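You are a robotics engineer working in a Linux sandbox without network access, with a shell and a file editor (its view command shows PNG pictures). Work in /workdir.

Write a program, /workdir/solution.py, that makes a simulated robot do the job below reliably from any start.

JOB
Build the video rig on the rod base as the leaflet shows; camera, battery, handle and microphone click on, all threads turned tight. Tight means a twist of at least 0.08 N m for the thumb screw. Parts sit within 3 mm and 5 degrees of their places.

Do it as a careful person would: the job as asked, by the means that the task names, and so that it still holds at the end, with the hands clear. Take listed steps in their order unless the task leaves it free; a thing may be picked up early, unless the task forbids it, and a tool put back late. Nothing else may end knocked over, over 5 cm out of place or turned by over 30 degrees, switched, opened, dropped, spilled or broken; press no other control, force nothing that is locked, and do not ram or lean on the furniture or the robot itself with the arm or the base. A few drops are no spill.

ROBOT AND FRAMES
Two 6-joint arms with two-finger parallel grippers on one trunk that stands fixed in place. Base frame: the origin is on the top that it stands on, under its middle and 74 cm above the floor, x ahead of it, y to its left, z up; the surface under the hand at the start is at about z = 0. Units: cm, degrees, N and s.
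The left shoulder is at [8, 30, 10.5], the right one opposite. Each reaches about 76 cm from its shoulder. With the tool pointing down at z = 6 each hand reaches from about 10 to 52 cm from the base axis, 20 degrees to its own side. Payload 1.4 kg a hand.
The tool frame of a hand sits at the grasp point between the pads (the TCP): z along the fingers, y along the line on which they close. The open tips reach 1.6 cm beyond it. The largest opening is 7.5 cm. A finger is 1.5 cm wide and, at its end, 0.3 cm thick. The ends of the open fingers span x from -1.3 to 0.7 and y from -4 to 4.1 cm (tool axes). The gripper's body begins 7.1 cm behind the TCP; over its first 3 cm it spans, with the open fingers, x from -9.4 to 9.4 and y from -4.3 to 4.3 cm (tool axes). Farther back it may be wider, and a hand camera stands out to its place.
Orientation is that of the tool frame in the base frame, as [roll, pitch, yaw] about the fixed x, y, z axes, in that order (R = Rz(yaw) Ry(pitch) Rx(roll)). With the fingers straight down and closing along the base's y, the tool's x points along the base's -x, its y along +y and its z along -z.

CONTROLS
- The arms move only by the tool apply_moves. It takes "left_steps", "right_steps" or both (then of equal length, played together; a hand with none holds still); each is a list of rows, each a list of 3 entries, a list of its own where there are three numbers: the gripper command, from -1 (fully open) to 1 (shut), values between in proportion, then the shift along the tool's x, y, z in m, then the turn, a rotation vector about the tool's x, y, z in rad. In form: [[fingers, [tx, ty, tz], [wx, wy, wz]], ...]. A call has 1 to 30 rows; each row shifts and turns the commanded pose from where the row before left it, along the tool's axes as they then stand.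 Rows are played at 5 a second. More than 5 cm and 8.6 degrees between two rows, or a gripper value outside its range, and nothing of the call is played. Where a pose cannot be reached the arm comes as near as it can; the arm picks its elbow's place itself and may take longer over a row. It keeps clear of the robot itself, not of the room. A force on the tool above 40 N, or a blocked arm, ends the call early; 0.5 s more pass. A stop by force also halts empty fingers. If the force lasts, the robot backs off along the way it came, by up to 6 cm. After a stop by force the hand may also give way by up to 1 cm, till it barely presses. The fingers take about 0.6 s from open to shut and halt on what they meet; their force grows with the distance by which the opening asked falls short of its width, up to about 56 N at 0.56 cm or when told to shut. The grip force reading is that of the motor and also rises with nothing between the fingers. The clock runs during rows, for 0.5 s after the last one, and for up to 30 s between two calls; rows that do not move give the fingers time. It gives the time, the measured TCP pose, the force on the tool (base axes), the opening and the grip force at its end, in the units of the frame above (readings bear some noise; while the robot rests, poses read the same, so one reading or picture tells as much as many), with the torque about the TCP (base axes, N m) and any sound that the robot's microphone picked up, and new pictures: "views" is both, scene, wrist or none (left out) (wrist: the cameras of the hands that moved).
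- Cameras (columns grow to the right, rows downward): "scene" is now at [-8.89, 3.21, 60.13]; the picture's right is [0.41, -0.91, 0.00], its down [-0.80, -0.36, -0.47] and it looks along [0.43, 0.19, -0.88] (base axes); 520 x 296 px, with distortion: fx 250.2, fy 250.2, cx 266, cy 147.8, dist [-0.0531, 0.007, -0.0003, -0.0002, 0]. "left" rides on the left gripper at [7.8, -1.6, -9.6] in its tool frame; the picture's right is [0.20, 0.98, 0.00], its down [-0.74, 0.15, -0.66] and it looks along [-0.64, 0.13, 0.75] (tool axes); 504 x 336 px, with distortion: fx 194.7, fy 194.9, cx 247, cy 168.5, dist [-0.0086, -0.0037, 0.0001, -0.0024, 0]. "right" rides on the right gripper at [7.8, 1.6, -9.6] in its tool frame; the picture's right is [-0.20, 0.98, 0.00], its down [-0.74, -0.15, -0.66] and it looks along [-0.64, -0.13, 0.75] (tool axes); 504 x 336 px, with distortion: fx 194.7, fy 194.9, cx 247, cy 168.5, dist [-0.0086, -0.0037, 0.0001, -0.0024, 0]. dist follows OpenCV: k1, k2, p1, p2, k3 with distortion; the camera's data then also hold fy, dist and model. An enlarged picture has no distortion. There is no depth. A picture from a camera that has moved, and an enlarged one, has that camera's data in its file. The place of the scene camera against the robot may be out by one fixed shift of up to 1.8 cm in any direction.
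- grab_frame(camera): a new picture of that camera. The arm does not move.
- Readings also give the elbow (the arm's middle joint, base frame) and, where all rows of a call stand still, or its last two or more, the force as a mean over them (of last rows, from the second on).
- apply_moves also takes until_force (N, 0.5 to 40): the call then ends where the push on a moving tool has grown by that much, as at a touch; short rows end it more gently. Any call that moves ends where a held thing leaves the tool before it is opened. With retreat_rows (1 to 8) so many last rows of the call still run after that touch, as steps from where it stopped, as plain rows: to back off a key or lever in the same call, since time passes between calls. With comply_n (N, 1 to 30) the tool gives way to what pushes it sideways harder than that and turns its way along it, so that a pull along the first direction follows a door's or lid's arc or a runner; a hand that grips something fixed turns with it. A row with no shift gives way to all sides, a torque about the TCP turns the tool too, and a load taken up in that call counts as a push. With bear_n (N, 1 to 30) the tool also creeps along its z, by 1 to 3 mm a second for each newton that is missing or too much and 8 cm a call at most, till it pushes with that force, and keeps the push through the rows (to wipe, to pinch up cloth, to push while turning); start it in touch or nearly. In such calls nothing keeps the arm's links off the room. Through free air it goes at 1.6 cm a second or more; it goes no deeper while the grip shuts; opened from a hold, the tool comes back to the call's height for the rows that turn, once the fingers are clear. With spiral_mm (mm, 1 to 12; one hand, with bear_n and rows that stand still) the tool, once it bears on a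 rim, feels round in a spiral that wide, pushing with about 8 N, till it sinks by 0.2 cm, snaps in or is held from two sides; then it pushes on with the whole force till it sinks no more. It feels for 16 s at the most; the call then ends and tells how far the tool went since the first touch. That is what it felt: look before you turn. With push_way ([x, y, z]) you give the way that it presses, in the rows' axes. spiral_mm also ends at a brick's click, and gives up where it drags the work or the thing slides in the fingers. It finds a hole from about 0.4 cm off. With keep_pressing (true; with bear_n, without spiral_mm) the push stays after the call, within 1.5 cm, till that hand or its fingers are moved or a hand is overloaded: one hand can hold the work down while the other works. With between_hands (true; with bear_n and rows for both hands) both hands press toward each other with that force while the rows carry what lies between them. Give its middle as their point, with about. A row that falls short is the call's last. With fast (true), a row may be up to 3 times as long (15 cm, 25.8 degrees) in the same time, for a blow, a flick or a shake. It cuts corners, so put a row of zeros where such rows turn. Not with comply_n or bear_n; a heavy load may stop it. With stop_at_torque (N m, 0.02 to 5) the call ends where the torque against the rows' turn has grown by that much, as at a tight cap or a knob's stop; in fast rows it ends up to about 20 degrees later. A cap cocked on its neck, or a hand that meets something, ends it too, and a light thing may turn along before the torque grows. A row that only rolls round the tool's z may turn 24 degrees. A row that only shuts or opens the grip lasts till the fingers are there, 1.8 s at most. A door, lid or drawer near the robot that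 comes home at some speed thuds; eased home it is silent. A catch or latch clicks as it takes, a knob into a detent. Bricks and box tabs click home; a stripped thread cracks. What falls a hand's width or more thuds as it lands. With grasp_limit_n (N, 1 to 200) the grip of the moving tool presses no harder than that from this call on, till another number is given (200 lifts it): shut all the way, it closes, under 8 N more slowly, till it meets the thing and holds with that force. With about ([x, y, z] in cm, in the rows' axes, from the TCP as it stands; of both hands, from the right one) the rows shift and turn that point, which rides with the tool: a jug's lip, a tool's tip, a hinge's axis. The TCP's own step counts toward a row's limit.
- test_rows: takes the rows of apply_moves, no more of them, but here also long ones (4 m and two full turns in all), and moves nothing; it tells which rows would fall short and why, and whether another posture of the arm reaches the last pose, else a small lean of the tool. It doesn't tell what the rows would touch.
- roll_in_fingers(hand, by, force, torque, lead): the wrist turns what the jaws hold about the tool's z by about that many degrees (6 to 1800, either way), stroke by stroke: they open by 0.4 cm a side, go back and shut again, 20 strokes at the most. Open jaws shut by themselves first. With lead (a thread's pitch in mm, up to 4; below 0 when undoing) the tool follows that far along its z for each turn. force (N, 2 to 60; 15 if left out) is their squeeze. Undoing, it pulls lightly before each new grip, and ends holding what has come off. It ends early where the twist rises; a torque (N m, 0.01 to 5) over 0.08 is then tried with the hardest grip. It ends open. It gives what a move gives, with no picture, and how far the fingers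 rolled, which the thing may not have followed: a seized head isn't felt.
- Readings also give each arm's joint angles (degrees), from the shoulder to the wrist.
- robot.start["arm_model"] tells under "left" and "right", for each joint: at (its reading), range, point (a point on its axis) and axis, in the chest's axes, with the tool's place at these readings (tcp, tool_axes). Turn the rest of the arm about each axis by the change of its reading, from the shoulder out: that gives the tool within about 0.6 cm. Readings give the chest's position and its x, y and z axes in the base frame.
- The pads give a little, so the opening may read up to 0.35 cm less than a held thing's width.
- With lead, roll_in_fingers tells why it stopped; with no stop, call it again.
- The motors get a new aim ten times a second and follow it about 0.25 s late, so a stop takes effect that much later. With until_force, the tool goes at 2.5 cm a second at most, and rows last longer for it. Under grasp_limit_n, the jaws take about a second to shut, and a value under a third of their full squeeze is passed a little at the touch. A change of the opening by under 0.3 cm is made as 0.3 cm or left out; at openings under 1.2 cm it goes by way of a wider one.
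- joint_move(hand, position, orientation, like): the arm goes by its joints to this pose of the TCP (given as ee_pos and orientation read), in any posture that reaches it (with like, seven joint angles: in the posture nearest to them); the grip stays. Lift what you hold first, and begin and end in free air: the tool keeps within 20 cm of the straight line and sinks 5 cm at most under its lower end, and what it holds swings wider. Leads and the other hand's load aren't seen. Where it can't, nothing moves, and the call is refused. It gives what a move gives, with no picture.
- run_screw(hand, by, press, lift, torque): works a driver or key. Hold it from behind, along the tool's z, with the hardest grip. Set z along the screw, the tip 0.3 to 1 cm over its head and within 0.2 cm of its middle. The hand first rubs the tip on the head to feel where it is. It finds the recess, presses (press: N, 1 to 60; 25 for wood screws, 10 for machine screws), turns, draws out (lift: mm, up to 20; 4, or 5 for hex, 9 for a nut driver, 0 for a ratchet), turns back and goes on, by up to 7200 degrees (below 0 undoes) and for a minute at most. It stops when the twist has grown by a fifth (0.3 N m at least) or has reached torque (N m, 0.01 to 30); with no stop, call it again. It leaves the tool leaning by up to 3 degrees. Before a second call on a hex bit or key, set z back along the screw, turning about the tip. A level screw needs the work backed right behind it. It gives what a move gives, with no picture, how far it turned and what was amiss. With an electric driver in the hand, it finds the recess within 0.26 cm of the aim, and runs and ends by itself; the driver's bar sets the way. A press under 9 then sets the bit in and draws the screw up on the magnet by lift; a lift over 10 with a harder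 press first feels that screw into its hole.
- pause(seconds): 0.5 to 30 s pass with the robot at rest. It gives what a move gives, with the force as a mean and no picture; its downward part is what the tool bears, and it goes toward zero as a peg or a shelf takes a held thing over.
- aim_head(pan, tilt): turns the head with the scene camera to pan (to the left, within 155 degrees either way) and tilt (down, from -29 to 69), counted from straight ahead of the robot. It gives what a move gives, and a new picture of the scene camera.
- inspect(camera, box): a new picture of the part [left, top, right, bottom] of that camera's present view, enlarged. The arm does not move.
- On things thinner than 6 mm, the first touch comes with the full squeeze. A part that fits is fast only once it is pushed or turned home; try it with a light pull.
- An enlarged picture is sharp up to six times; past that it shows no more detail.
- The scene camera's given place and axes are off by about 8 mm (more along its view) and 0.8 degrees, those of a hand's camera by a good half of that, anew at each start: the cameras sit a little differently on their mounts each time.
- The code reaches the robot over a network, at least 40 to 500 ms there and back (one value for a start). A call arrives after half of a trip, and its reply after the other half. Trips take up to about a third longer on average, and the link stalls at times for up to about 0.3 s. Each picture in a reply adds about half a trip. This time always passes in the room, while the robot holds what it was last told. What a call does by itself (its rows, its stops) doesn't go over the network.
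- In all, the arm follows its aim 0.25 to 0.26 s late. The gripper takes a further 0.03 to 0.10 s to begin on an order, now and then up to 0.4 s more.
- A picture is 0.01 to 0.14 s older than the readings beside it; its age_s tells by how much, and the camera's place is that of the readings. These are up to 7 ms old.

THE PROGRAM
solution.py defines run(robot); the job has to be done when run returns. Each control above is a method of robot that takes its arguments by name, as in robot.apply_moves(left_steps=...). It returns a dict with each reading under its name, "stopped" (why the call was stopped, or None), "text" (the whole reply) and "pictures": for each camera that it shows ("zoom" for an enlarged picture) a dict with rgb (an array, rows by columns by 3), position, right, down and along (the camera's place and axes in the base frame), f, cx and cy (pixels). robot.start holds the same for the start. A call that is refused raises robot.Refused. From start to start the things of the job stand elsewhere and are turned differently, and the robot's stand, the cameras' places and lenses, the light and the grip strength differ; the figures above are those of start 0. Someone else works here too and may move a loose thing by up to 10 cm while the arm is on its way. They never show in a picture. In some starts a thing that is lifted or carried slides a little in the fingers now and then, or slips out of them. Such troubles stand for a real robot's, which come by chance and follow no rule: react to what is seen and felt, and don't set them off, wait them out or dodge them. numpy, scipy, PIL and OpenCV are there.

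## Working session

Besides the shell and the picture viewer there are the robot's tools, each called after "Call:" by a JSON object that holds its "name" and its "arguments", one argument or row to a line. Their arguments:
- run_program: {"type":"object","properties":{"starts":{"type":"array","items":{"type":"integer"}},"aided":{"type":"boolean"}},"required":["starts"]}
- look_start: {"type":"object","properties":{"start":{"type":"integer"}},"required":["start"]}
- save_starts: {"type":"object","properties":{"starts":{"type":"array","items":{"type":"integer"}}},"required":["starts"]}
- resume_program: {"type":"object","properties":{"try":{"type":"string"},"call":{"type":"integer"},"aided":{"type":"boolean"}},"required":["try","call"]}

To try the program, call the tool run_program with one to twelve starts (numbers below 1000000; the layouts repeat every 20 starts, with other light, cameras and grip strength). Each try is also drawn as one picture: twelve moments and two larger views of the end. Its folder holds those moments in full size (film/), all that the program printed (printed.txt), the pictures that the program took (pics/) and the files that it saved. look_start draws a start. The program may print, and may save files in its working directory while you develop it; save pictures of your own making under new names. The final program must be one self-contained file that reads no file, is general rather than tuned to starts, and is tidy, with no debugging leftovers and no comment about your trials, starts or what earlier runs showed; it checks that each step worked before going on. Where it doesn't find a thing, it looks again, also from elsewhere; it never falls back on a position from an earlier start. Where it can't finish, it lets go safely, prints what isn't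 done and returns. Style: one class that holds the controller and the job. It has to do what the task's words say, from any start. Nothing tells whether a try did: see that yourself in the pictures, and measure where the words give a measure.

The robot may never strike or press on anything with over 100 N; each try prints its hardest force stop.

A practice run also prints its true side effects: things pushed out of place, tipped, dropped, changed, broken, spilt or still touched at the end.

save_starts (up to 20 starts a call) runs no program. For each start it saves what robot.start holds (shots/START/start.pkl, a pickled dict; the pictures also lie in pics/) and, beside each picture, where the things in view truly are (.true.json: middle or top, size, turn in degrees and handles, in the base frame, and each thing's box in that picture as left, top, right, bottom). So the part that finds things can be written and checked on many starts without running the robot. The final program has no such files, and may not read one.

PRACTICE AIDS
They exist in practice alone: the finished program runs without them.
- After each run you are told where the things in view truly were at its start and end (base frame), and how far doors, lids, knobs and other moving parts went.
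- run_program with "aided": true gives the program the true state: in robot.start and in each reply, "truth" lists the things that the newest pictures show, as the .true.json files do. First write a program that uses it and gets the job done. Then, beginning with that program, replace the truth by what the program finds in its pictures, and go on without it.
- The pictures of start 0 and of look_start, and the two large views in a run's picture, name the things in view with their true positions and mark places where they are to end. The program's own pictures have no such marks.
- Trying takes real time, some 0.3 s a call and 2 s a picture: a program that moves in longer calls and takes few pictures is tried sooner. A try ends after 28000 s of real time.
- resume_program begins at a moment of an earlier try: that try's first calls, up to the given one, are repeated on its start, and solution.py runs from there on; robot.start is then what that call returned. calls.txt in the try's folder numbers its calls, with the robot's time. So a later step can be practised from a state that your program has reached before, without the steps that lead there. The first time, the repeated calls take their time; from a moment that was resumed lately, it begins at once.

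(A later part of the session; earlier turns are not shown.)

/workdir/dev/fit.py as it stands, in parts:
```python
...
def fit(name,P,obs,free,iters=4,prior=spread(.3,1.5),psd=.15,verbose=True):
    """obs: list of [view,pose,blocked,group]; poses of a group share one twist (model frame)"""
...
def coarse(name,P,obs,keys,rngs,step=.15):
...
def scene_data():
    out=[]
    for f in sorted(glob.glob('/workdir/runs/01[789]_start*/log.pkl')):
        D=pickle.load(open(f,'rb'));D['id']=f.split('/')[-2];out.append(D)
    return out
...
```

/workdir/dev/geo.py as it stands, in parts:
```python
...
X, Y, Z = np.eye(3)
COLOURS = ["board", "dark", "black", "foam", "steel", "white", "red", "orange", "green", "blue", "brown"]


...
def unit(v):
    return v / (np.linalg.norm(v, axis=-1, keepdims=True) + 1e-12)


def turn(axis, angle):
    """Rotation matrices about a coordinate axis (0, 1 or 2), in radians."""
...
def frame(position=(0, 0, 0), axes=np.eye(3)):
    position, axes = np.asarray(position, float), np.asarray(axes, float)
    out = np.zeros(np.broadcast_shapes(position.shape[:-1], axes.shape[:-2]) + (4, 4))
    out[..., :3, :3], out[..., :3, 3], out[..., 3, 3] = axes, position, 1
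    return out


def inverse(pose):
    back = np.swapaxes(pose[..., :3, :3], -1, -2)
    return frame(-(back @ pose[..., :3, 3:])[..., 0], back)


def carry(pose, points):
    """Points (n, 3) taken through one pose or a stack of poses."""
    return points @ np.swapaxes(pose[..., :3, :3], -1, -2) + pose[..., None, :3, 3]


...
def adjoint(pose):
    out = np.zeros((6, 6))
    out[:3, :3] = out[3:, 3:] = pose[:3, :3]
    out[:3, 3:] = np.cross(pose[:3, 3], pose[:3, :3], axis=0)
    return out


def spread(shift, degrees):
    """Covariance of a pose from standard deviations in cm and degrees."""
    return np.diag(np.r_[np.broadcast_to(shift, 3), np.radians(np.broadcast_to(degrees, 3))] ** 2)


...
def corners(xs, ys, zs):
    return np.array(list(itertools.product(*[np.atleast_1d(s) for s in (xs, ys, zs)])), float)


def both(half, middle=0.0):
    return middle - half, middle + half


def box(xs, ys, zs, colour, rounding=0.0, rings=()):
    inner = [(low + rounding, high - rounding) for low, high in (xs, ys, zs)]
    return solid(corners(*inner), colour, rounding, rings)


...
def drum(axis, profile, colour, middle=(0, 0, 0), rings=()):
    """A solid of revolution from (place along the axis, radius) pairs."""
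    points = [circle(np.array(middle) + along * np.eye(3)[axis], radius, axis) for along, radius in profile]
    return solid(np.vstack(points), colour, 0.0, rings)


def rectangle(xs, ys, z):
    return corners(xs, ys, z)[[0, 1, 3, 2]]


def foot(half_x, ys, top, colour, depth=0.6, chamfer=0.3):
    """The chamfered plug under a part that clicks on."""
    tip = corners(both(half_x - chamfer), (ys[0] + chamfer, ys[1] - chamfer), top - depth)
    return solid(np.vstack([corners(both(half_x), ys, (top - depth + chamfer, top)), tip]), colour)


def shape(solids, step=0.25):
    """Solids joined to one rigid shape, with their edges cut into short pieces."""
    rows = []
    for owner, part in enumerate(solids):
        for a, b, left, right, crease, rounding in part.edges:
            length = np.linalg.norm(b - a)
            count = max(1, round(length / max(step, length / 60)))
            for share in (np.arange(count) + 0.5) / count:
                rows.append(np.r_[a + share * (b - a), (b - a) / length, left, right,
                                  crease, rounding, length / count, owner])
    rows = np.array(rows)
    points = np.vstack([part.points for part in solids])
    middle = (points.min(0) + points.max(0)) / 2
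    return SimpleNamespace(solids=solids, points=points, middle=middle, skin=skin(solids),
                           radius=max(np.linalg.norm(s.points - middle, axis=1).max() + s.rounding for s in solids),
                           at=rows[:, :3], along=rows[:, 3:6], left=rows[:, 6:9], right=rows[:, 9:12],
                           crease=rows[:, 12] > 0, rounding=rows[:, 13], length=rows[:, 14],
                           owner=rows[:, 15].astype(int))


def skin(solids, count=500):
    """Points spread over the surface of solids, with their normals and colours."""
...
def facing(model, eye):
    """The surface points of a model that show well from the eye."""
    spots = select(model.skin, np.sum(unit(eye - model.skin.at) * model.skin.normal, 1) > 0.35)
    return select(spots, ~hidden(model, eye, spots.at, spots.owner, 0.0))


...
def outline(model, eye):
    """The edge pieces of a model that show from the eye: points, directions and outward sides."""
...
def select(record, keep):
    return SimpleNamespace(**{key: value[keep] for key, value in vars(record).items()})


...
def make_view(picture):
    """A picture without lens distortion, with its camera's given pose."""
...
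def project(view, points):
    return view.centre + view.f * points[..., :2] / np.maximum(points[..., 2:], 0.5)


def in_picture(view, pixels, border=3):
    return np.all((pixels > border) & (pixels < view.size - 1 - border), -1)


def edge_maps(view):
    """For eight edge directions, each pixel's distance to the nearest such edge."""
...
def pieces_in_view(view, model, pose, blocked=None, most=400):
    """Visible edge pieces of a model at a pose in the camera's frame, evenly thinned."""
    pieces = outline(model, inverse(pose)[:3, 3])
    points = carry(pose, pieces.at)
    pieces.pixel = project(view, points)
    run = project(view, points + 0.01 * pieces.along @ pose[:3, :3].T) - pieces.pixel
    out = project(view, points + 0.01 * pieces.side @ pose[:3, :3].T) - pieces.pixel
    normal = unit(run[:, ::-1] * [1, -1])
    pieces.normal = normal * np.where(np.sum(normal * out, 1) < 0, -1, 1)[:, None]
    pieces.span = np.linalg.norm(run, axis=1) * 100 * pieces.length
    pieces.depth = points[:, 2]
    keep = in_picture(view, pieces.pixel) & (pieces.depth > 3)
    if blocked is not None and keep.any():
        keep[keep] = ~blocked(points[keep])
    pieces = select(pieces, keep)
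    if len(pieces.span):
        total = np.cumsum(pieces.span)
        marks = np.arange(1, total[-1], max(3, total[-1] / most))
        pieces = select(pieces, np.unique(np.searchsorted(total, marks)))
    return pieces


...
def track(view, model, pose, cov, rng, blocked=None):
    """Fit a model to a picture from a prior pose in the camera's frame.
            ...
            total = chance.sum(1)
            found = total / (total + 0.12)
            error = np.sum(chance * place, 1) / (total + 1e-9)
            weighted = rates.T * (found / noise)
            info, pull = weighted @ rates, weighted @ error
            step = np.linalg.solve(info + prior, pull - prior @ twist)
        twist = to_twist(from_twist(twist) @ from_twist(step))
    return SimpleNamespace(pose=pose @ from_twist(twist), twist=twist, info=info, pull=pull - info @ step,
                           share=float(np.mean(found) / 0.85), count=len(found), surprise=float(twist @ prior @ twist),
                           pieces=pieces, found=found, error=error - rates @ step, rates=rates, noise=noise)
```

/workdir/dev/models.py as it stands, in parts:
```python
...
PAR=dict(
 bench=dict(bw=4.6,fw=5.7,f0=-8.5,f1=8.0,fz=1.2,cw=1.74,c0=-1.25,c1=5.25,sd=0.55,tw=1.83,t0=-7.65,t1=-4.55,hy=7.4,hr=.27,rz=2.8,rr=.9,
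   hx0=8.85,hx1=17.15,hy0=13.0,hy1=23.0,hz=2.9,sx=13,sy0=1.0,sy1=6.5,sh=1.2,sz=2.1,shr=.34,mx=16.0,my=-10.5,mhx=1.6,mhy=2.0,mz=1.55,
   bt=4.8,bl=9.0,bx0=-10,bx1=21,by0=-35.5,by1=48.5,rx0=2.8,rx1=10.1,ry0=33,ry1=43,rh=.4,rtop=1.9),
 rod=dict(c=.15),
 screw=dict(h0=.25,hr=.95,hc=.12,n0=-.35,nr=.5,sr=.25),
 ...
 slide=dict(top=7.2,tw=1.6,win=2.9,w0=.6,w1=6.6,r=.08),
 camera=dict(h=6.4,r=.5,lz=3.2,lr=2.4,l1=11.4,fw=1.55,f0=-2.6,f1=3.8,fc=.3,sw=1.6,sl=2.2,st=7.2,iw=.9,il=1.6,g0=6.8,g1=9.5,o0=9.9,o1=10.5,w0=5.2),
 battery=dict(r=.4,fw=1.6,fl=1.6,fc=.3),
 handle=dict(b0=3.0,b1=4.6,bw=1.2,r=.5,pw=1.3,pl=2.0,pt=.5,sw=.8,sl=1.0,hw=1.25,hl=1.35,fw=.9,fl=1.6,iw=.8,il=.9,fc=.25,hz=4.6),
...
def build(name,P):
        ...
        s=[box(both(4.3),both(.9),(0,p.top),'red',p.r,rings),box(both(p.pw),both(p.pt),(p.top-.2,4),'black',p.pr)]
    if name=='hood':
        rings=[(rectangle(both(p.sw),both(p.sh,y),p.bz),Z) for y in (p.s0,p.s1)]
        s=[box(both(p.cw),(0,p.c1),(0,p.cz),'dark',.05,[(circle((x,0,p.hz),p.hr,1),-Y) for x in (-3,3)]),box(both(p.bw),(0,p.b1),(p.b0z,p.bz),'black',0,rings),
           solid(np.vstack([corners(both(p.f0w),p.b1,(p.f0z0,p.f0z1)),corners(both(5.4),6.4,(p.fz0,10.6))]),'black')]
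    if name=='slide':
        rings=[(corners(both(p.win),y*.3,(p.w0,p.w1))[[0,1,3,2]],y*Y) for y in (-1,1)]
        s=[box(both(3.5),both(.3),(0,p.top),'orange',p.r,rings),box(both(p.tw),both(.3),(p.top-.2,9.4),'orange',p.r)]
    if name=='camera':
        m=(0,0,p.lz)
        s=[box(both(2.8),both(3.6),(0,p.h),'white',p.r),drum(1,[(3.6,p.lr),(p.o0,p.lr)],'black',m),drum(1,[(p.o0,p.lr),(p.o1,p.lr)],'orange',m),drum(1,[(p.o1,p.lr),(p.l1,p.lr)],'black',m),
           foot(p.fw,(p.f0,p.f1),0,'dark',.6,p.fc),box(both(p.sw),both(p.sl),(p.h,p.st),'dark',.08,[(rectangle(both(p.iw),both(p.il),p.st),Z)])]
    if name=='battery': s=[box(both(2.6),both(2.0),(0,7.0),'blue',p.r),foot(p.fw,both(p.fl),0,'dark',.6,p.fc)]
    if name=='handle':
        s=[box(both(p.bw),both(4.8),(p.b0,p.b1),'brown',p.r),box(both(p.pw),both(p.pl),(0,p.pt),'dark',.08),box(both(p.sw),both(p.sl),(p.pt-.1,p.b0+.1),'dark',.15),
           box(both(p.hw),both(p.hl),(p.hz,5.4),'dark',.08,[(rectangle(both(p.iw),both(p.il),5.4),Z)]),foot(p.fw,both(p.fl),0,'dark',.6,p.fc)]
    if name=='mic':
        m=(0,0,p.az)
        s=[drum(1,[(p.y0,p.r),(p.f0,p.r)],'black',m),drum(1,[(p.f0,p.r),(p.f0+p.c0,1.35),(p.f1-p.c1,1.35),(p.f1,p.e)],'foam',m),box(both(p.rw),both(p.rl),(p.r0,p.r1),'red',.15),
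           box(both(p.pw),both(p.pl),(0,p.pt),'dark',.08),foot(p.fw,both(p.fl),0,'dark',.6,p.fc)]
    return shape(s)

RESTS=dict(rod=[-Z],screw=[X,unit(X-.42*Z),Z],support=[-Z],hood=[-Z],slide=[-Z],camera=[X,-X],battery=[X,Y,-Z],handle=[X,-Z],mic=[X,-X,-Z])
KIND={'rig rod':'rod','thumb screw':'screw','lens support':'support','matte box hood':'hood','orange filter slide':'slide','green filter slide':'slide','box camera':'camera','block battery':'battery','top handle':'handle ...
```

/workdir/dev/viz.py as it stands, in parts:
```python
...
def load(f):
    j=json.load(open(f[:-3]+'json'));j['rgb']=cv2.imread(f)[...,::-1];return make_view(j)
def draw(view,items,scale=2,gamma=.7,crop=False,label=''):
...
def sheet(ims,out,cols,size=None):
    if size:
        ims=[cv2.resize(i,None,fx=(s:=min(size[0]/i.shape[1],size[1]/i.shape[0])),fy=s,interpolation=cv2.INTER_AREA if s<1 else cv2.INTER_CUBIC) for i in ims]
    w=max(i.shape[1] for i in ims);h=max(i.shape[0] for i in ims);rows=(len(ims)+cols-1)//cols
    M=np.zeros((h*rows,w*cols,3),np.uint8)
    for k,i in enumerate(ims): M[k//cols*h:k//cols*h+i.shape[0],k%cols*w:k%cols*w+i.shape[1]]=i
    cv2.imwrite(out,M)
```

View /tmp/m.png

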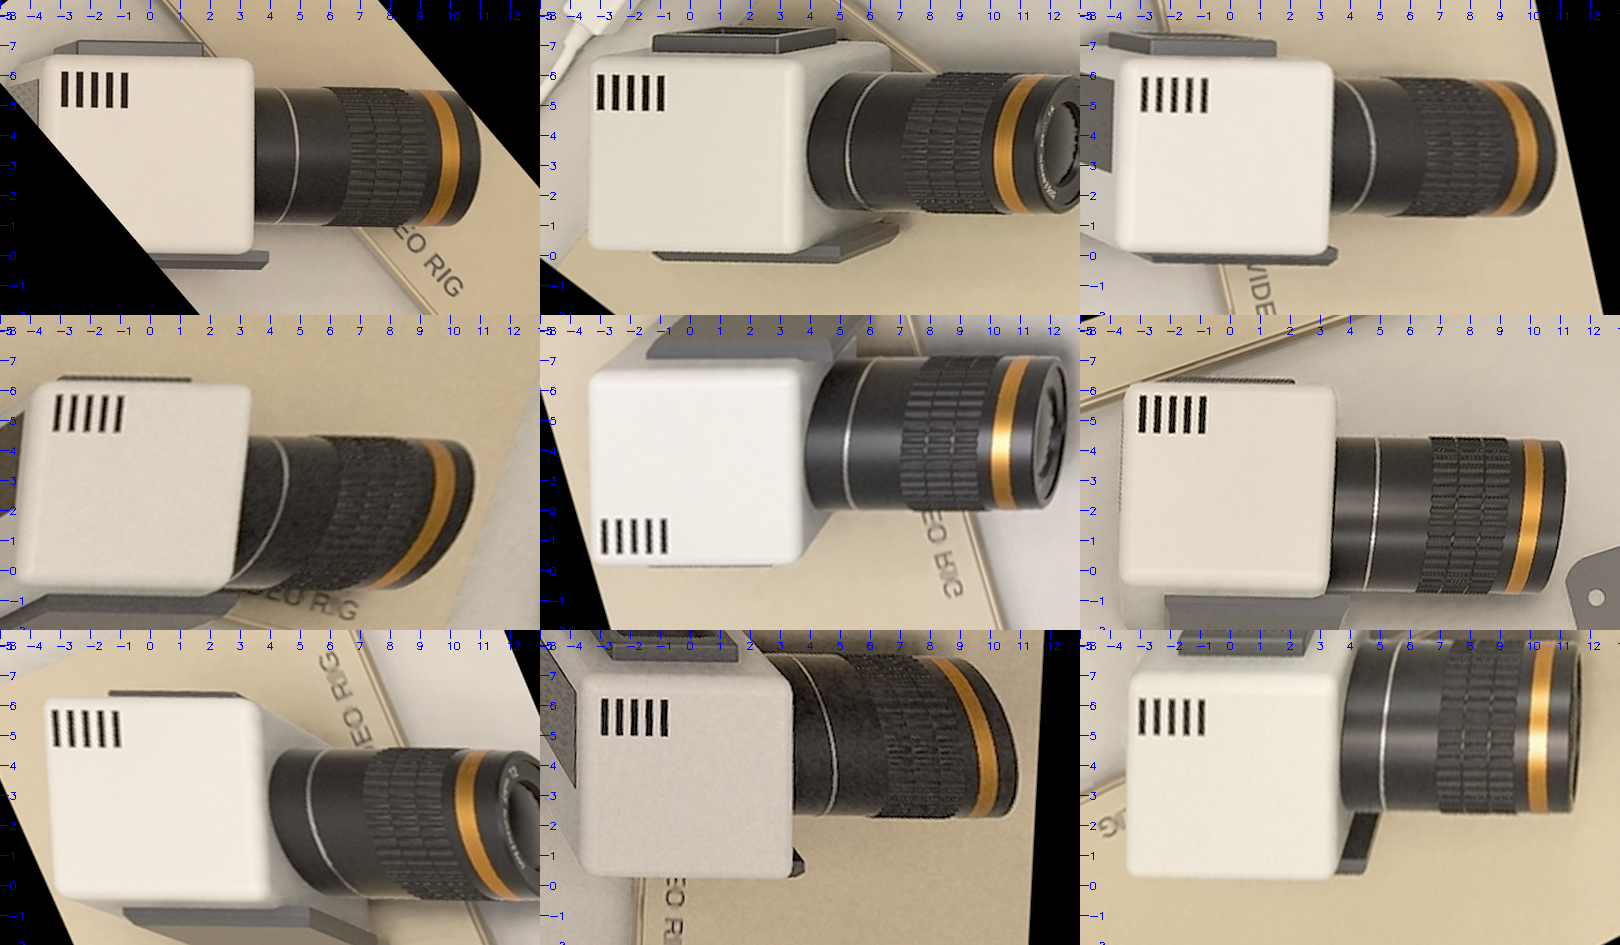

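```bash
cd /workdir/dev; python3 - <<'E'
s=open('models.py').read()
a=s.index(" camera=dict(");b=s.index(" battery=dict")
s=s[:a]+" camera=dict(h=6.6,r=.5,lz=3.3,lr=2.35,gr=2.45,l1=11.4,fw=1.7,f0=-2.0,f1=4.4,fc=.3,sw=1.6,sl=2.2,sy=0.0,st=7.2,iw=.9,il=1.6,g0=6.9,g1=9.5,o0=9.9,o1=10.5,v0=-3.0,vp=.5,vw=.25,vz0=4.8,vz1=6.0,dw=1.9,d0=2.0,d1=5.6),\n"+s[b:]
a=s.index("    if name=='camera'");b=s.index("    if name=='battery'")
s=s[:a]+"""    if name=='camera':
        m=(0,0,p.lz)
        vents=[(corners(2.8,(p.v0+k*p.vp,p.v0+k*p.vp+p.vw),(p.vz0,p.vz1))[[0,1,3,2]],X) for k in range(5)]
        s=[box(both(2.8),both(3.6),(0,p.h),'white',p.r,vents),drum(1,[(3.6,p.lr),(p.o0,p.lr)],'black',m),drum(1,[(p.o0,p.lr),(p.o1,p.lr)],'orange',m),drum(1,[(p.o1,p.lr),(p.l1,p.lr)],'black',m),
           foot(p.fw,(p.f0,p.f1),0,'dark',.6,p.fc),box(both(p.sw),both(p.sl,p.sy),(p.h,p.st),'dark',.08,[(rectangle(both(p.iw),both(p.il,p.sy),p.st),Z)]),
           box(both(p.dw),(-3.61,-3.5),(p.d0,p.d1),'dark')]
"""+s[b:]
s=s.replace("battery=dict(r=.4,fw=1.6,fl=1.6","battery=dict(r=.4,fw=1.8,fl=1.5")
s=s.replace("camera=[X,-X]","camera=[-X,X]")
s+="SIGN=dict(rod=0,screw=0,support=0,hood=1,slide=0,camera=1,battery=0,handle=0,mic=1)\n"
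open('models.py','w').write(s)
s=open('geo.py').read()
s=s.replace('''COLOURS = ["board", "dark", "black", "foam", "steel", "white", "red", "orange", "green", "blue", "brown"]
''','''
# Brightness, redness and blueness (logarithms, with the board as the reference), then their spreads.
PALETTE = {"board": (-0.05, 0.075, -0.19, 0.25, 0.04, 0.06), "white": (0.22, 0, 0, 0.25, 0.04, 0.06),
           "steel": (-0.3, 0, 0, 0.35, 0.05, 0.07), "foam": (-0.7, 0, 0.02, 0.25, 0.05, 0.07),
           "dark": (-1.1, 0, -0.02, 0.4, 0.07, 0.1), "black": (-1.6, 0, 0, 0.5, 0.08, 0.1),
           "red": (-1, 1.05, -0.23, 0.5, 0.3, 0.15), "orange": (-0.5, 0.38, -0.8, 0.45, 0.12, 0.3),
           "green": (-0.8, -0.55, -0.35, 0.45, 0.2, 0.15), "blue": (-0.5, -0.41, 0.35, 0.4, 0.12, 0.12),
           "brown": (-0.7, 0.35, -0.31, 0.35, 0.08, 0.1)}
COLOURS = list(PALETTE)
''')
s=s.replace("return SimpleNamespace(solids=solids, points=points, middle=middle, skin=skin(solids),","return SimpleNamespace(solids=solids, points=points, middle=middle, skin=skin(solids), templates={},")
s+='''

def colour_maps(view):
    """For each colour of the palette, how well each pixel matches it."""
    if view.colours is None:
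        level = np.log(cv2.GaussianBlur(view.image, (0, 0), 0.7) / view.board + 0.06) - np.log(1.06)
        level = np.stack([level.mean(2), level[..., 0] - level[..., 1] + 0.075, level[..., 2] - level[..., 1] - 0.19])
        table = np.float32(list(PALETTE.values()))[..., None, None]
        near = np.stack([(1 + np.sum(((level - row[:3]) / row[3:]) ** 2, 0) / 6) ** -3 for row in table])
        view.colours = near / (near + near[0] + 0.04)
    return view.colours


def look_up(view, maps, kinds, points):
    column, row = np.moveaxis(np.clip(project(view, points) + 0.5, 0, view.size - 1).astype(int), -1, 0)
    return maps[kinds, row, column]


def colour_match(view, model, pose, blocked=None):
    """How well the picture shows the model's colours at a pose in the camera's frame."""
    spots = facing(model, inverse(pose)[:3, 3])
    points = carry(pose, spots.at)
    keep = in_picture(view, project(view, points))
    if blocked is not None and keep.any():
        keep[keep] = ~blocked(points[keep])
    return float(look_up(view, colour_maps(view), spots.colour[keep], points[keep]).mean()) if keep.any() else 0.0


def thinned(record, count, weight=None):
    total = np.cumsum(np.ones(len(record.at)) if weight is None else weight)
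    return select(record, np.searchsorted(total, (np.arange(count) + 0.5) / count * total[-1]))


def template(model, eye):
    """Some edge pieces and surface points that show from about this eye."""
    key = tuple(np.round(8 * unit(eye - model.middle))) + (round(2 * np.log(np.linalg.norm(eye - model.middle))),)
    if key not in model.templates:
        pieces = outline(model, eye)
        model.templates[key] = thinned(pieces, 60, pieces.length), thinned(facing(model, eye), 50)
    return model.templates[key]


def lowest(model, axes):
    return min((part.points @ axes[2]).min() - part.rounding for part in model.solids)


def guesses(view, camera, model, key, rests, spots, floor, count):
    """The best resting poses of a model whose key solid lies over one of the spots (n, 2).

    camera is the camera's pose and floor gives the height of the surface under spots.
    """
    back, edges, colours = inverse(camera), edge_maps(view), colour_maps(view)
    anchor, found = model.solids[key].middle, []
    for down in rests:
        tipped = Rotation.align_vectors([-Z], [down])[0].as_matrix()
        places = np.c_[spots, floor(spots) + anchor @ tipped[2] - lowest(model, tipped)]
        seen = carry(back, places)
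        likely = look_up(view, colours, COLOURS.index(model.solids[key].colour), seen) > 0.45
        if model.solids[key].colour in ("red", "orange", "green"):
            near = cv2.dilate(colours[COLOURS.index(model.solids[key].colour)], np.ones((3, 3)),
                              iterations=int(0.7 * view.f / np.median(seen[:, 2])))
            likely = look_up(view, near[None], 0, seen) > 0.6
        places = places[likely & in_picture(view, project(view, seen))]
        cells = np.unique(np.floor(places[:, :2] / 10), axis=0, return_inverse=True)[1].ravel()
        for cell in np.unique(cells):
            here = places[cells == cell]
            middle, seen = here.mean(0), carry(back, here)[:, None]
            blur = max(1.5, 0.25 * view.f / seen[:, 0, 2].mean())
            for yaw in np.linspace(0, 2 * np.pi, int(np.clip(7 * model.radius, 20, 48)), endpoint=False):
                axes = turn(2, yaw) @ tipped
                pieces, patches = template(model, anchor + (camera[:3, 3] - middle) @ axes)
                into = (back[:3, :3] @ axes).T
                points = (pieces.at - anchor) @ into
                run = np.subtract(*project(view, seen.mean(0) + [points + 0.01 * pieces.along @ into, points]))
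                kinds = np.round(np.arctan2(run[:, 0], -run[:, 1]) * 8 / np.pi).astype(int) % 8
                score = (np.mean(1 / (1 + (look_up(view, edges, kinds, seen + points) / blur) ** 2), 1)
                         * look_up(view, colours, patches.colour, seen + (patches.at - anchor) @ into).mean(1))
                found.append((score.max(), frame(here[score.argmax()] - axes @ anchor, axes)))
    best = []
    for score, pose in sorted(found, key=lambda entry: -entry[0]):
        if len(best) < count and all(np.linalg.norm(carry(pose, model.points) - carry(other, model.points), axis=1).max()
                                     > 0.5 * model.radius for _, other in best):
            best.append((score, pose))
    return best


def about_middle(model, pose, shift, degrees):
    """Covariance of a model's own twist from spreads along and about the world's axes at its middle."""
    change = adjoint(frame(model.middle, pose[:3, :3].T))
    return change @ spread(shift, degrees) @ change.T
'''
open('geo.py','w').write(s)
E
cat > boot2.py <<'E'
from fit import *
def floor(s): return np.where((s[:,0]>-10.5)&(s[:,0]<21.5)&(s[:,1]>-36)&(s[:,1]<49),.8,0.)
def boardcol(v,cam):
    p=carry(cam,corners(np.arange(-9,21,2),np.arange(-34,48,2),.8));px=project(v,p);px=px[in_picture(v,px)].astype(int)
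    return np.median(v.image[px[:,1],px[:,0]],0)
def refine(v,cam,M,k,c,r=3,n=6):
    g=np.arange(-r,r+.1,.3);res=[]
    for s,P in guesses(v,inverse(cam),M,SIGN[k],RESTS[k],corners(g,g,0)[:,:2]+c[:2],floor,n):
        t=track(v,M,cam@P,about_middle(M,P,[.3,.3,.2],[7,7,7]),rng)
        if t: t.col=colour_match(v,M,t.pose);t.score=t.share*t.col;t.s0=s;res.append(t)
    return sorted(res,key=lambda t:-t.score)
if __name__=='__main__':
    MS={k:build(k,PAR[k]) for k in PAR};db=pickle.load(open('db.pkl','rb'));bc={}
    for D in scene_data(): bc[D['id']]=boardcol(make_view(D['tiles'][0]),[d for d in db if d['id']==D['id']][0]['cam'])
    for d in db:
        v=make_view(d['pic']);v.board=d['board']=bc[d['id']];k=d['kind']
        res=refine(v,d['cam'],MS[k],k,np.array(d['t']['centre'])-d['b'],5 if k in('camera','hood','mic') else 2.5)
        if not res: print('none',d['id'],k);continue
        d.update(pose=inverse(d['cam'])@res[0].pose,share=res[0].share,col=res[0].col)
    pickle.dump(db,open('/workdir/dev/db.pkl','wb'))
    for k in MS: print(k,*[f"{d['share']:.2f}/{d.get('col',0):.2f}/{np.linalg.norm(carry(d['pose'],MS[k].middle[None])[0]+d['b']-d['t']['centre']):.1f}" for d in db if d['kind']==k])
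E
time python3 boot2.py
```

```text
bench
rod 0.97/0.65/0.1 0.96/0.67/0.1 0.99/0.67/0.1 1.01/0.59/0.2 0.95/0.63/0.1 0.92/0.51/0.1 1.00/0.78/0.1 0.99/0.79/0.1 0.96/0.58/0.0 0.96/0.62/0.3 0.84/0.77/2.0 1.00/0.77/0.1 1.00/0.68/0.1 0.98/0.62/0.1 0.98/0.73/0.1 0.96/0.65/0.1 0.95/0.66/0.4 0.95/0.78/0.1
screw 0.83/0.71/0.1 0.87/0.88/1.1 0.89/0.87/0.1 0.96/0.84/0.0 0.79/0.86/1.3 0.90/0.83/0.1 0.85/0.76/0.2 0.91/0.83/0.9 0.94/0.79/0.0 0.84/0.87/0.8 0.92/0.79/0.0 0.90/0.83/0.2 0.80/0.87/1.4 0.90/0.78/0.3 0.85/0.87/1.0 0.90/0.90/1.1 0.96/0.82/0.2 0.83/0.85/1.5
support 0.60/0.73/0.4 0.97/0.91/0.6 0.96/0.91/0.6 0.93/0.80/0.3 0.80/0.80/1.5 0.94/0.90/0.5 0.90/0.85/0.3 0.98/0.91/0.2 0.88/0.80/0.4
hood 0.78/0.58/0.3 0.26/0.74/0.6 0.82/0.85/0.2 0.89/0.78/0.2 0.86/0.82/0.1 0.91/0.81/1.7 0.88/0.87/0.3 0.96/0.83/1.1 0.94/0.83/1.1
slide 0.78/0.90/0.8 0.82/0.91/1.0 0.80/0.88/0.9 0.83/0.90/0.8 0.81/0.90/0.9 0.77/0.84/1.0 0.86/0.90/0.8 0.90/0.91/0.7 0.85/0.90/0.8
camera 0.95/0.90/0.1 0.94/0.89/0.3 0.88/0.86/0.1 0.85/0.80/0.2 0.89/0.84/0.3 0.84/0.91/0.3 0.91/0.88/0.3 0.91/0.86/0.1 0.95/0.90/0.2
battery 0.92/0.93/0.2 0.93/0.94/0.7 0.89/0.87/0.4 1.01/0.90/0.2 0.90/0.81/0.3 0.87/0.89/0.2 0.89/0.83/0.2 0.95/0.90/0.3 0.83/0.92/0.5
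handle 0.76/0.81/0.3 0.83/0.82/0.2 0.85/0.90/0.1 0.80/0.79/0.2 0.79/0.83/0.1 0.94/0.90/0.2 0.89/0.84/0.2 0.86/0.84/0.1 0.84/0.82/0.2
mic 0.90/0.85/0.1 0.85/0.91/0.2 0.95/0.82/1.6 0.92/0.81/0.1 0.93/0.86/0.1 0.90/0.83/0.1 0.86/0.81/0.2 0.92/0.85/0.1 0.94/0.88/0.3
real	0m47.044s
user	0m45.597s
sys	0m1.592s
```

```bash
cd /workdir/dev; python3 - <<'E'
s=open('geo.py').read()
s=s.replace('''        marks = np.arange(1, total[-1], max(3, total[-1] / most))
        pieces = select(pieces, np.unique(np.searchsorted(total, marks)))
''','''        marks = np.arange(total[0] / 2, total[-1], max(3, total[-1] / most))
        pieces = select(pieces, np.unique(np.searchsorted(total, marks)))
        pieces.span = np.full(len(pieces.at), total[-1] / len(pieces.at))
''')
s=s.replace("count=len(found), surprise","count=len(found),\n                           support=float(np.sum((found - 0.4) * pieces.span * np.where(pieces.rim, 1, 0.3))), surprise")
open('geo.py','w').write(s)
s=open('boot2.py').read()
s=s.replace("t.score=t.share*t.col","t.score=t.support*t.col**2").replace("r=3,n=6","r=3,n=10").replace("[.3,.3,.2],[7,7,7]","[.3,.3,.1],[6,6,7]")
s=s.replace("    for d in db:\n        v=","    for d in db:\n        if sys.argv[1:] and d['kind'] not in sys.argv[1:]: continue\n        v=")
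s=s.replace("    for k in MS: print","    for k in sys.argv[1:] or MS: print")
open('boot2.py','w').write(s)
E
python3 boot2.py screw mic hood rod
```

```text
screw 0.79/0.71/0.1 0.91/0.79/0.1 0.92/0.87/0.2 0.96/0.85/0.2 0.82/0.81/0.2 0.91/0.82/0.1 0.85/0.75/0.1 0.84/0.79/0.5 0.95/0.80/0.3 0.93/0.76/0.1 0.90/0.77/0.2 0.88/0.83/0.0 0.86/0.79/0.1 0.92/0.78/0.1 0.81/0.83/0.0 0.95/0.81/0.1 0.94/0.82/0.1 0.87/0.76/0.3
mic 0.91/0.84/0.2 0.84/0.91/0.1 0.89/0.82/0.1 0.91/0.82/0.1 0.96/0.85/0.1 0.91/0.83/0.1 0.86/0.81/0.2 0.92/0.85/0.1 0.94/0.89/0.5
hood 0.77/0.58/0.4 0.23/0.73/0.4 0.82/0.85/0.2 0.89/0.79/0.2 0.86/0.83/0.2 0.85/0.79/1.1 0.88/0.87/0.2 0.95/0.83/0.9 0.87/0.84/0.8
rod 0.97/0.59/0.1 0.95/0.68/0.0 0.99/0.68/0.1 1.00/0.59/0.1 0.95/0.60/0.1 0.93/0.51/0.1 0.99/0.79/0.1 0.98/0.79/0.1 0.98/0.58/0.1 0.96/0.64/0.1 0.93/0.67/0.1 1.00/0.76/0.1 1.00/0.69/0.1 0.97/0.62/0.0 0.98/0.73/0.1 0.95/0.65/0.1 0.94/0.66/0.1 0.94/0.78/0.1
```

```bash
cd /workdir/dev; cat > t6.py <<'E'
from fit import *
db=pickle.load(open('db.pkl','rb'));MS={k:build(k,PAR[k]) for k in PAR}
hv=[]
for s in (1,9):
    b,log=pickle.load(open(f'/workdir/runs/015_start{s}/log.pkl','rb'))
    for l in log:
        name=l['t']['name'];k=KIND.get(name,'bench')
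        if k=='bench': P=frame()
        else: P=min([d for d in db if d['id']==f'019_start{s}' and d['kind']==k],key=lambda d:np.linalg.norm(np.array(d['t']['centre'])-l['t']['centre']))['pose']
        v=make_view(l['full']);z=make_view(l['zoom']);cam=inverse(v.given)@frame(b)
        A=adjoint(inverse(cam)@frame((0,0,0)))
        r=track(v,MS['bench'],cam,A@spread(1.0,3.5)@A.T,rng)
        if r and r.share>.55 and r.count>100: cam=r.pose
        A=adjoint(inverse(cam@P));cov=A@spread(.8,3)@A.T+about_middle(MS[k],P,.3,4)
        t=track(v,MS[k],cam@P,cov,rng)
        t=t and track(z,MS[k],t.pose,about_middle(MS[k],P,.2,2),rng)
        print(s,k,r and round(r.share,2),t and round(t.share,2),end=' | ')
        if t: hv.append(dict(kind=k,pic=l['zoom'],full=l['full'],pose=t.pose,share=t.share))
pickle.dump(hv,open('hv.pkl','wb'))
sheet([draw(make_view(h['pic']),[(MS[h['kind']],h['pose'])],1,crop=True,label=f"{i} {h['share']:.2f}") for i,h in enumerate(hv)],'/tmp/m.png',7,(250,220))
E
python3 t6.py
```

```text
1 support 0.82 0.93 | 1 support 0.72 0.43 | 1 support 0.88 0.93 | 1 hood 0.7 0.87 | 1 slide 0.91 0.98 | 1 screw 0.92 0.81 | 1 screw 0.91 0.45 | 1 camera 0.92 0.96 | 1 camera 0.78 0.83 | 1 camera 0.57 0.84 | 1 battery 0.86 1.0 | 1 battery 0.92 0.86 | 1 battery 0.67 0.93 | 1 handle 0.84 0.79 | 1 handle 0.91 0.81 | 1 handle 0.83 0.93 | 1 mic 0.97 0.74 | 1 bench 0.91 0.98 | 1 bench 0.9 0.91 | 1 bench 0.86 0.94 | 9 support 0.63 0.95 | 9 support 0.78 0.45 | 9 support 0.82 0.88 | 9 hood 0.76 0.61 | 9 slide 0.87 0.78 | 9 screw 0.84 0.69 | 9 screw 0.73 0.93 | 9 screw 0.81 0.76 | 9 screw 0.78 0.77 | 9 camera 0.78 0.45 | 9 battery 0.49 0.87 | 9 handle 0.64 0.85 | 9 handle 0.9 0.75 | 9 handle 0.66 0.61 | 9 mic 0.75 0.89 | 9 mic 0.91 0.9 | 9 mic 0.81 1.03 | 9 bench 0.86 0.94 | 9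 bench 0.85 0.89 | 9 bench 0.81 0.94 | 
```

View /tmp/m.png

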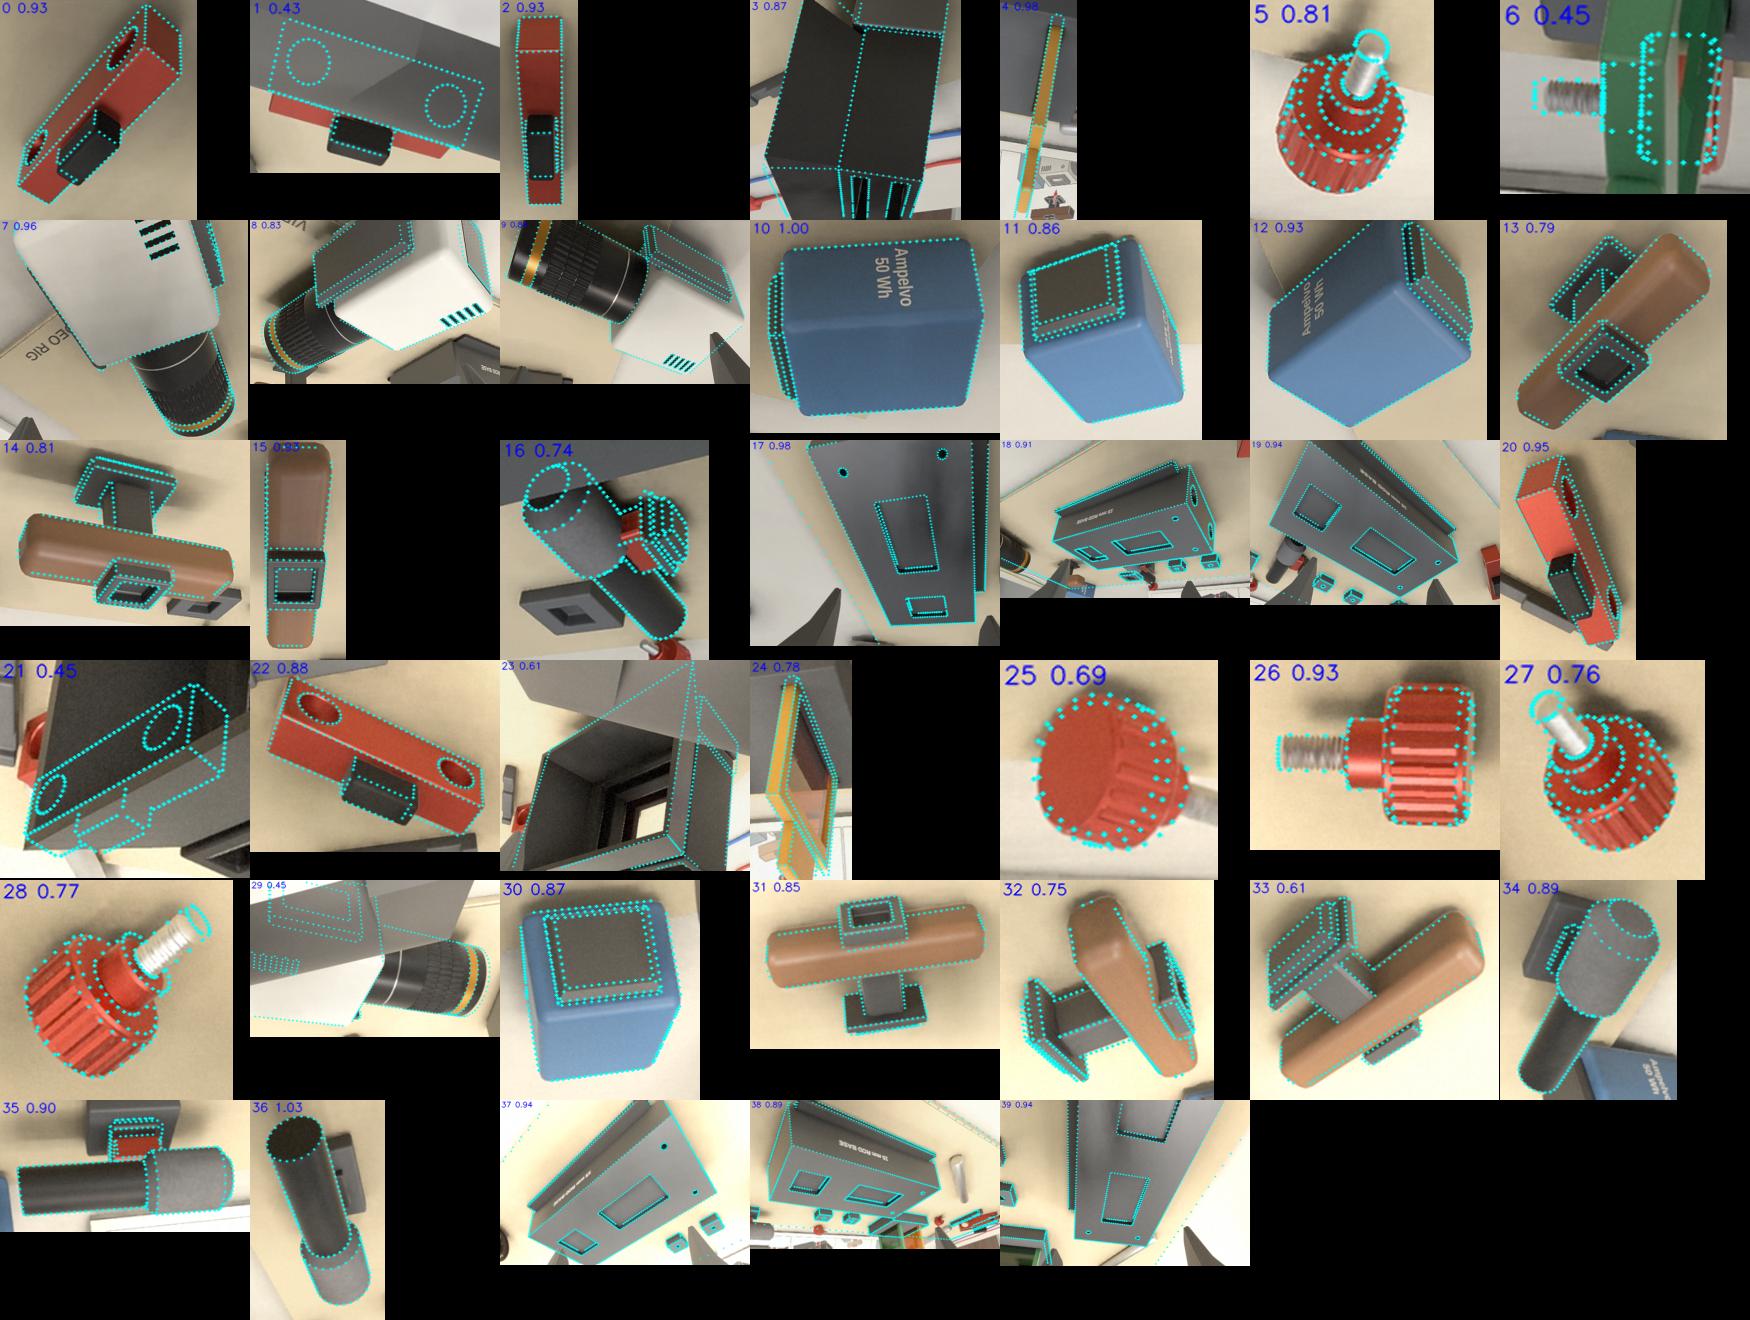

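```bash
cd /workdir/dev; cat > t7.py <<'E'
from fit import *
import json,os
db=pickle.load(open('db.pkl','rb'));hv=pickle.load(open('hv.pkl','rb'))
for k in sys.argv[1:]:
    obs=[[make_view(h['pic']),h['pose'],None,None] for i,h in enumerate(hv) if h['kind']==k and i not in (1,6,21,23,25,29,33)]
    n=len(obs)
    obs+=[[make_view(d['pic']),d['cam']@d['pose'],None,None] for d in db if d['kind']==k and d['share']>.76]
    if k=='bench':
        obs+=[[make_view(h['full']),h['pose'],None,None] for h in hv if h['kind']==k]
        for D in scene_data()[:5]: obs+=[[make_view(p),[d for d in db if d['id']==D['id']][0]['cam'],None,D['id']] for p in D['tiles']]
    P=PAR[k];free=[x for x in P if x not in('bl',)]
    if k=='support': P=coarse(k,P,obs,[['pw'],['pt'],['top']],.3,.05)
    if k=='handle': P=coarse(k,P,obs,[['b0'],['b1','hz'],['bw'],['pl'],['pt'],['sw'],['sl'],['hw'],['hl'],['iw'],['il'],['fw'],['fl']],.3,.1)
    P,res=fit(k,P,obs,free,5,spread(.1,1.5),.1)
    sheet([draw(o[0],[r],2,crop=True) for o,r in list(zip(obs,res))[:n+3] if r][:8],f'/tmp/f_{k}.png',4,(420,380))
    json.dump(P,open(f'/tmp/P_{k}.json','w'))
E
(python3 t7.py bench screw support rod hood > /tmp/a.txt &  python3 t7.py slide camera battery handle mic > /tmp/b.txt; wait); cat /tmp/a.txt /tmp/b.txt
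```

```text
bench bw=4.60 fw=5.77 f0=-8.53(±0.03) f1=8.04(±0.03) fz=1.13(±0.02) cw=1.74 c0=-1.25 c1=5.26 sd=0.54 tw=1.84 t0=-7.66 t1=-4.54 hy=7.41(±0.02) hr=0.26 rz=2.96(±0.06) rr=0.74(±0.05) hx0=8.80(±0.02) hx1=17.19(±0.04) hy0=13.02(±0.02) hy1=22.99(±0.03) hz=2.93(±0.02) sx=13.00(±0.02) sy0=1.00(±0.02) sy1=6.51(±0.02) sh=1.20 sz=2.13(±0.02) shr=0.34(±0.02) mx=16.02(±0.04) my=-10.48(±0.02) mhx=1.60(±0.03) mhy=2.01(±0.02) mz=1.50(±0.03) bt=4.80(±0.02) bx0=-10.02 bx1=20.81(±0.04) by0=-35.39(±0.04) by1=48.42(±0.05) rx0=2.77(±0.06) rx1=10.01(±0.06) ry0=33.02(±0.04) ry1=43.04(±0.05) rh=0.39(±0.02) rtop=1.89(±0.04) | share 0.94
screw h0=0.20 hr=0.98 hc=0.06 n0=-0.38 nr=0.48 sr=0.23 | share 0.94
['pw'] [1.35]
['pt'] [0.65]
['top'] [2.7]
support top=2.63 pw=1.38 pt=0.59 hz=1.36 hr=0.79 r=0.12 pr=0.15(±0.03) | share 1.0
rod c=0.12 | share 0.97
hood cw=4.31(±0.02) c1=4.11(±0.06) cz=2.50(±0.03) hz=1.18(±0.05) hr=0.77(±0.04) bw=4.11 b1=3.57 bz=9.84(±0.02) b0z=2.47(±0.03) fz0=1.72(±0.05) s0=0.87 s1=2.66 sw=3.62(±0.02) sh=0.39 f0w=4.10(±0.02) f0z0=2.45(±0.08) f0z1=9.78(±0.02) | share 0.92
slide top=7.04(±0.02) tw=1.47(±0.02) win=2.93(±0.02) w0=0.13(±0.04) w1=6.78(±0.03) r=0.01 | share 0.86
camera h=6.57(±0.02) r=0.51(±0.02) lz=3.35 lr=2.40 gr=2.45(±0.10) l1=11.29(±0.02) fw=1.74(±0.02) f0=-2.05(±0.02) f1=4.40(±0.02) fc=0.27 sw=1.57(±0.03) sl=2.20(±0.02) sy=-0.01(±0.02) st=7.15(±0.02) iw=0.96(±0.04) il=1.69(±0.03) g0=6.90(±0.10) g1=9.50(±0.10) o0=9.98(±0.02) o1=10.57(±0.02) v0=-3.05(±0.02) vp=0.50 vw=0.23 vz0=4.80(±0.02) vz1=6.00(±0.02) dw=2.08(±0.03) d0=2.01(±0.10) d1=5.77(±0.03) | share 0.96
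battery r=0.24(±0.02) fw=1.83 fl=1.56 fc=0.26 | share 0.87
['b0'] [2.9]
['b1', 'hz'] [4.8, 4.8]
['bw'] [1.2]
['pl'] [2.0]
['pt'] [0.5]
['sw'] [0.7]
['sl'] [0.9]
['hw'] [1.15]
['hl'] [1.35]
['iw'] [0.8]
['il'] [0.9]
['fw'] [0.9]
['fl'] [1.5]
handle b0=2.80 b1=4.80 bw=1.19 r=0.63(±0.03) pw=1.30 pl=1.99 pt=0.41 sw=0.76 sl=0.91 hw=1.18 hl=1.28 fw=0.75(±0.03) fl=1.37(±0.04) iw=0.85 il=0.87 fc=0.04(±0.02) hz=4.75 | share 0.99
mic az=2.47 r=0.98 y0=-5.26(±0.02) f0=0.09 f1=3.97(±0.02) c0=0.34 c1=0.50 e=0.84 rw=0.60 rl=1.10 r0=0.39(±0.02) r1=1.48(±0.02) pw=1.02(±0.02) pl=1.11 pt=0.36 fw=0.81(±0.02) fl=0.87 fc=0.23 | share 0.94
```

```bash
cd /workdir/dev; python3 - <<'E'
import cv2,numpy as np
def cell(k,i): return cv2.imread(f'/tmp/f_{k}.png') if i is None else (lambda m,r:m[(i//4)*(m.shape[0]//r):(i//4+1)*(m.shape[0]//r),(i%4)*(m.shape[1]//4):(i%4+1)*(m.shape[1]//4)])(m:=cv2.imread(f'/tmp/f_{k}.png'),1 if m.shape[0]<400 else 2)
from viz import *
sheet([cell(*a) for a in [('screw',1),('screw',3),('hood',1),('hood',2),('hood',3),('slide',1),('slide',2),('battery',0),('battery',3),('handle',3),('handle',4),('mic',0)]],'/tmp/m.png',4)
E
```

```text
(no output)
```

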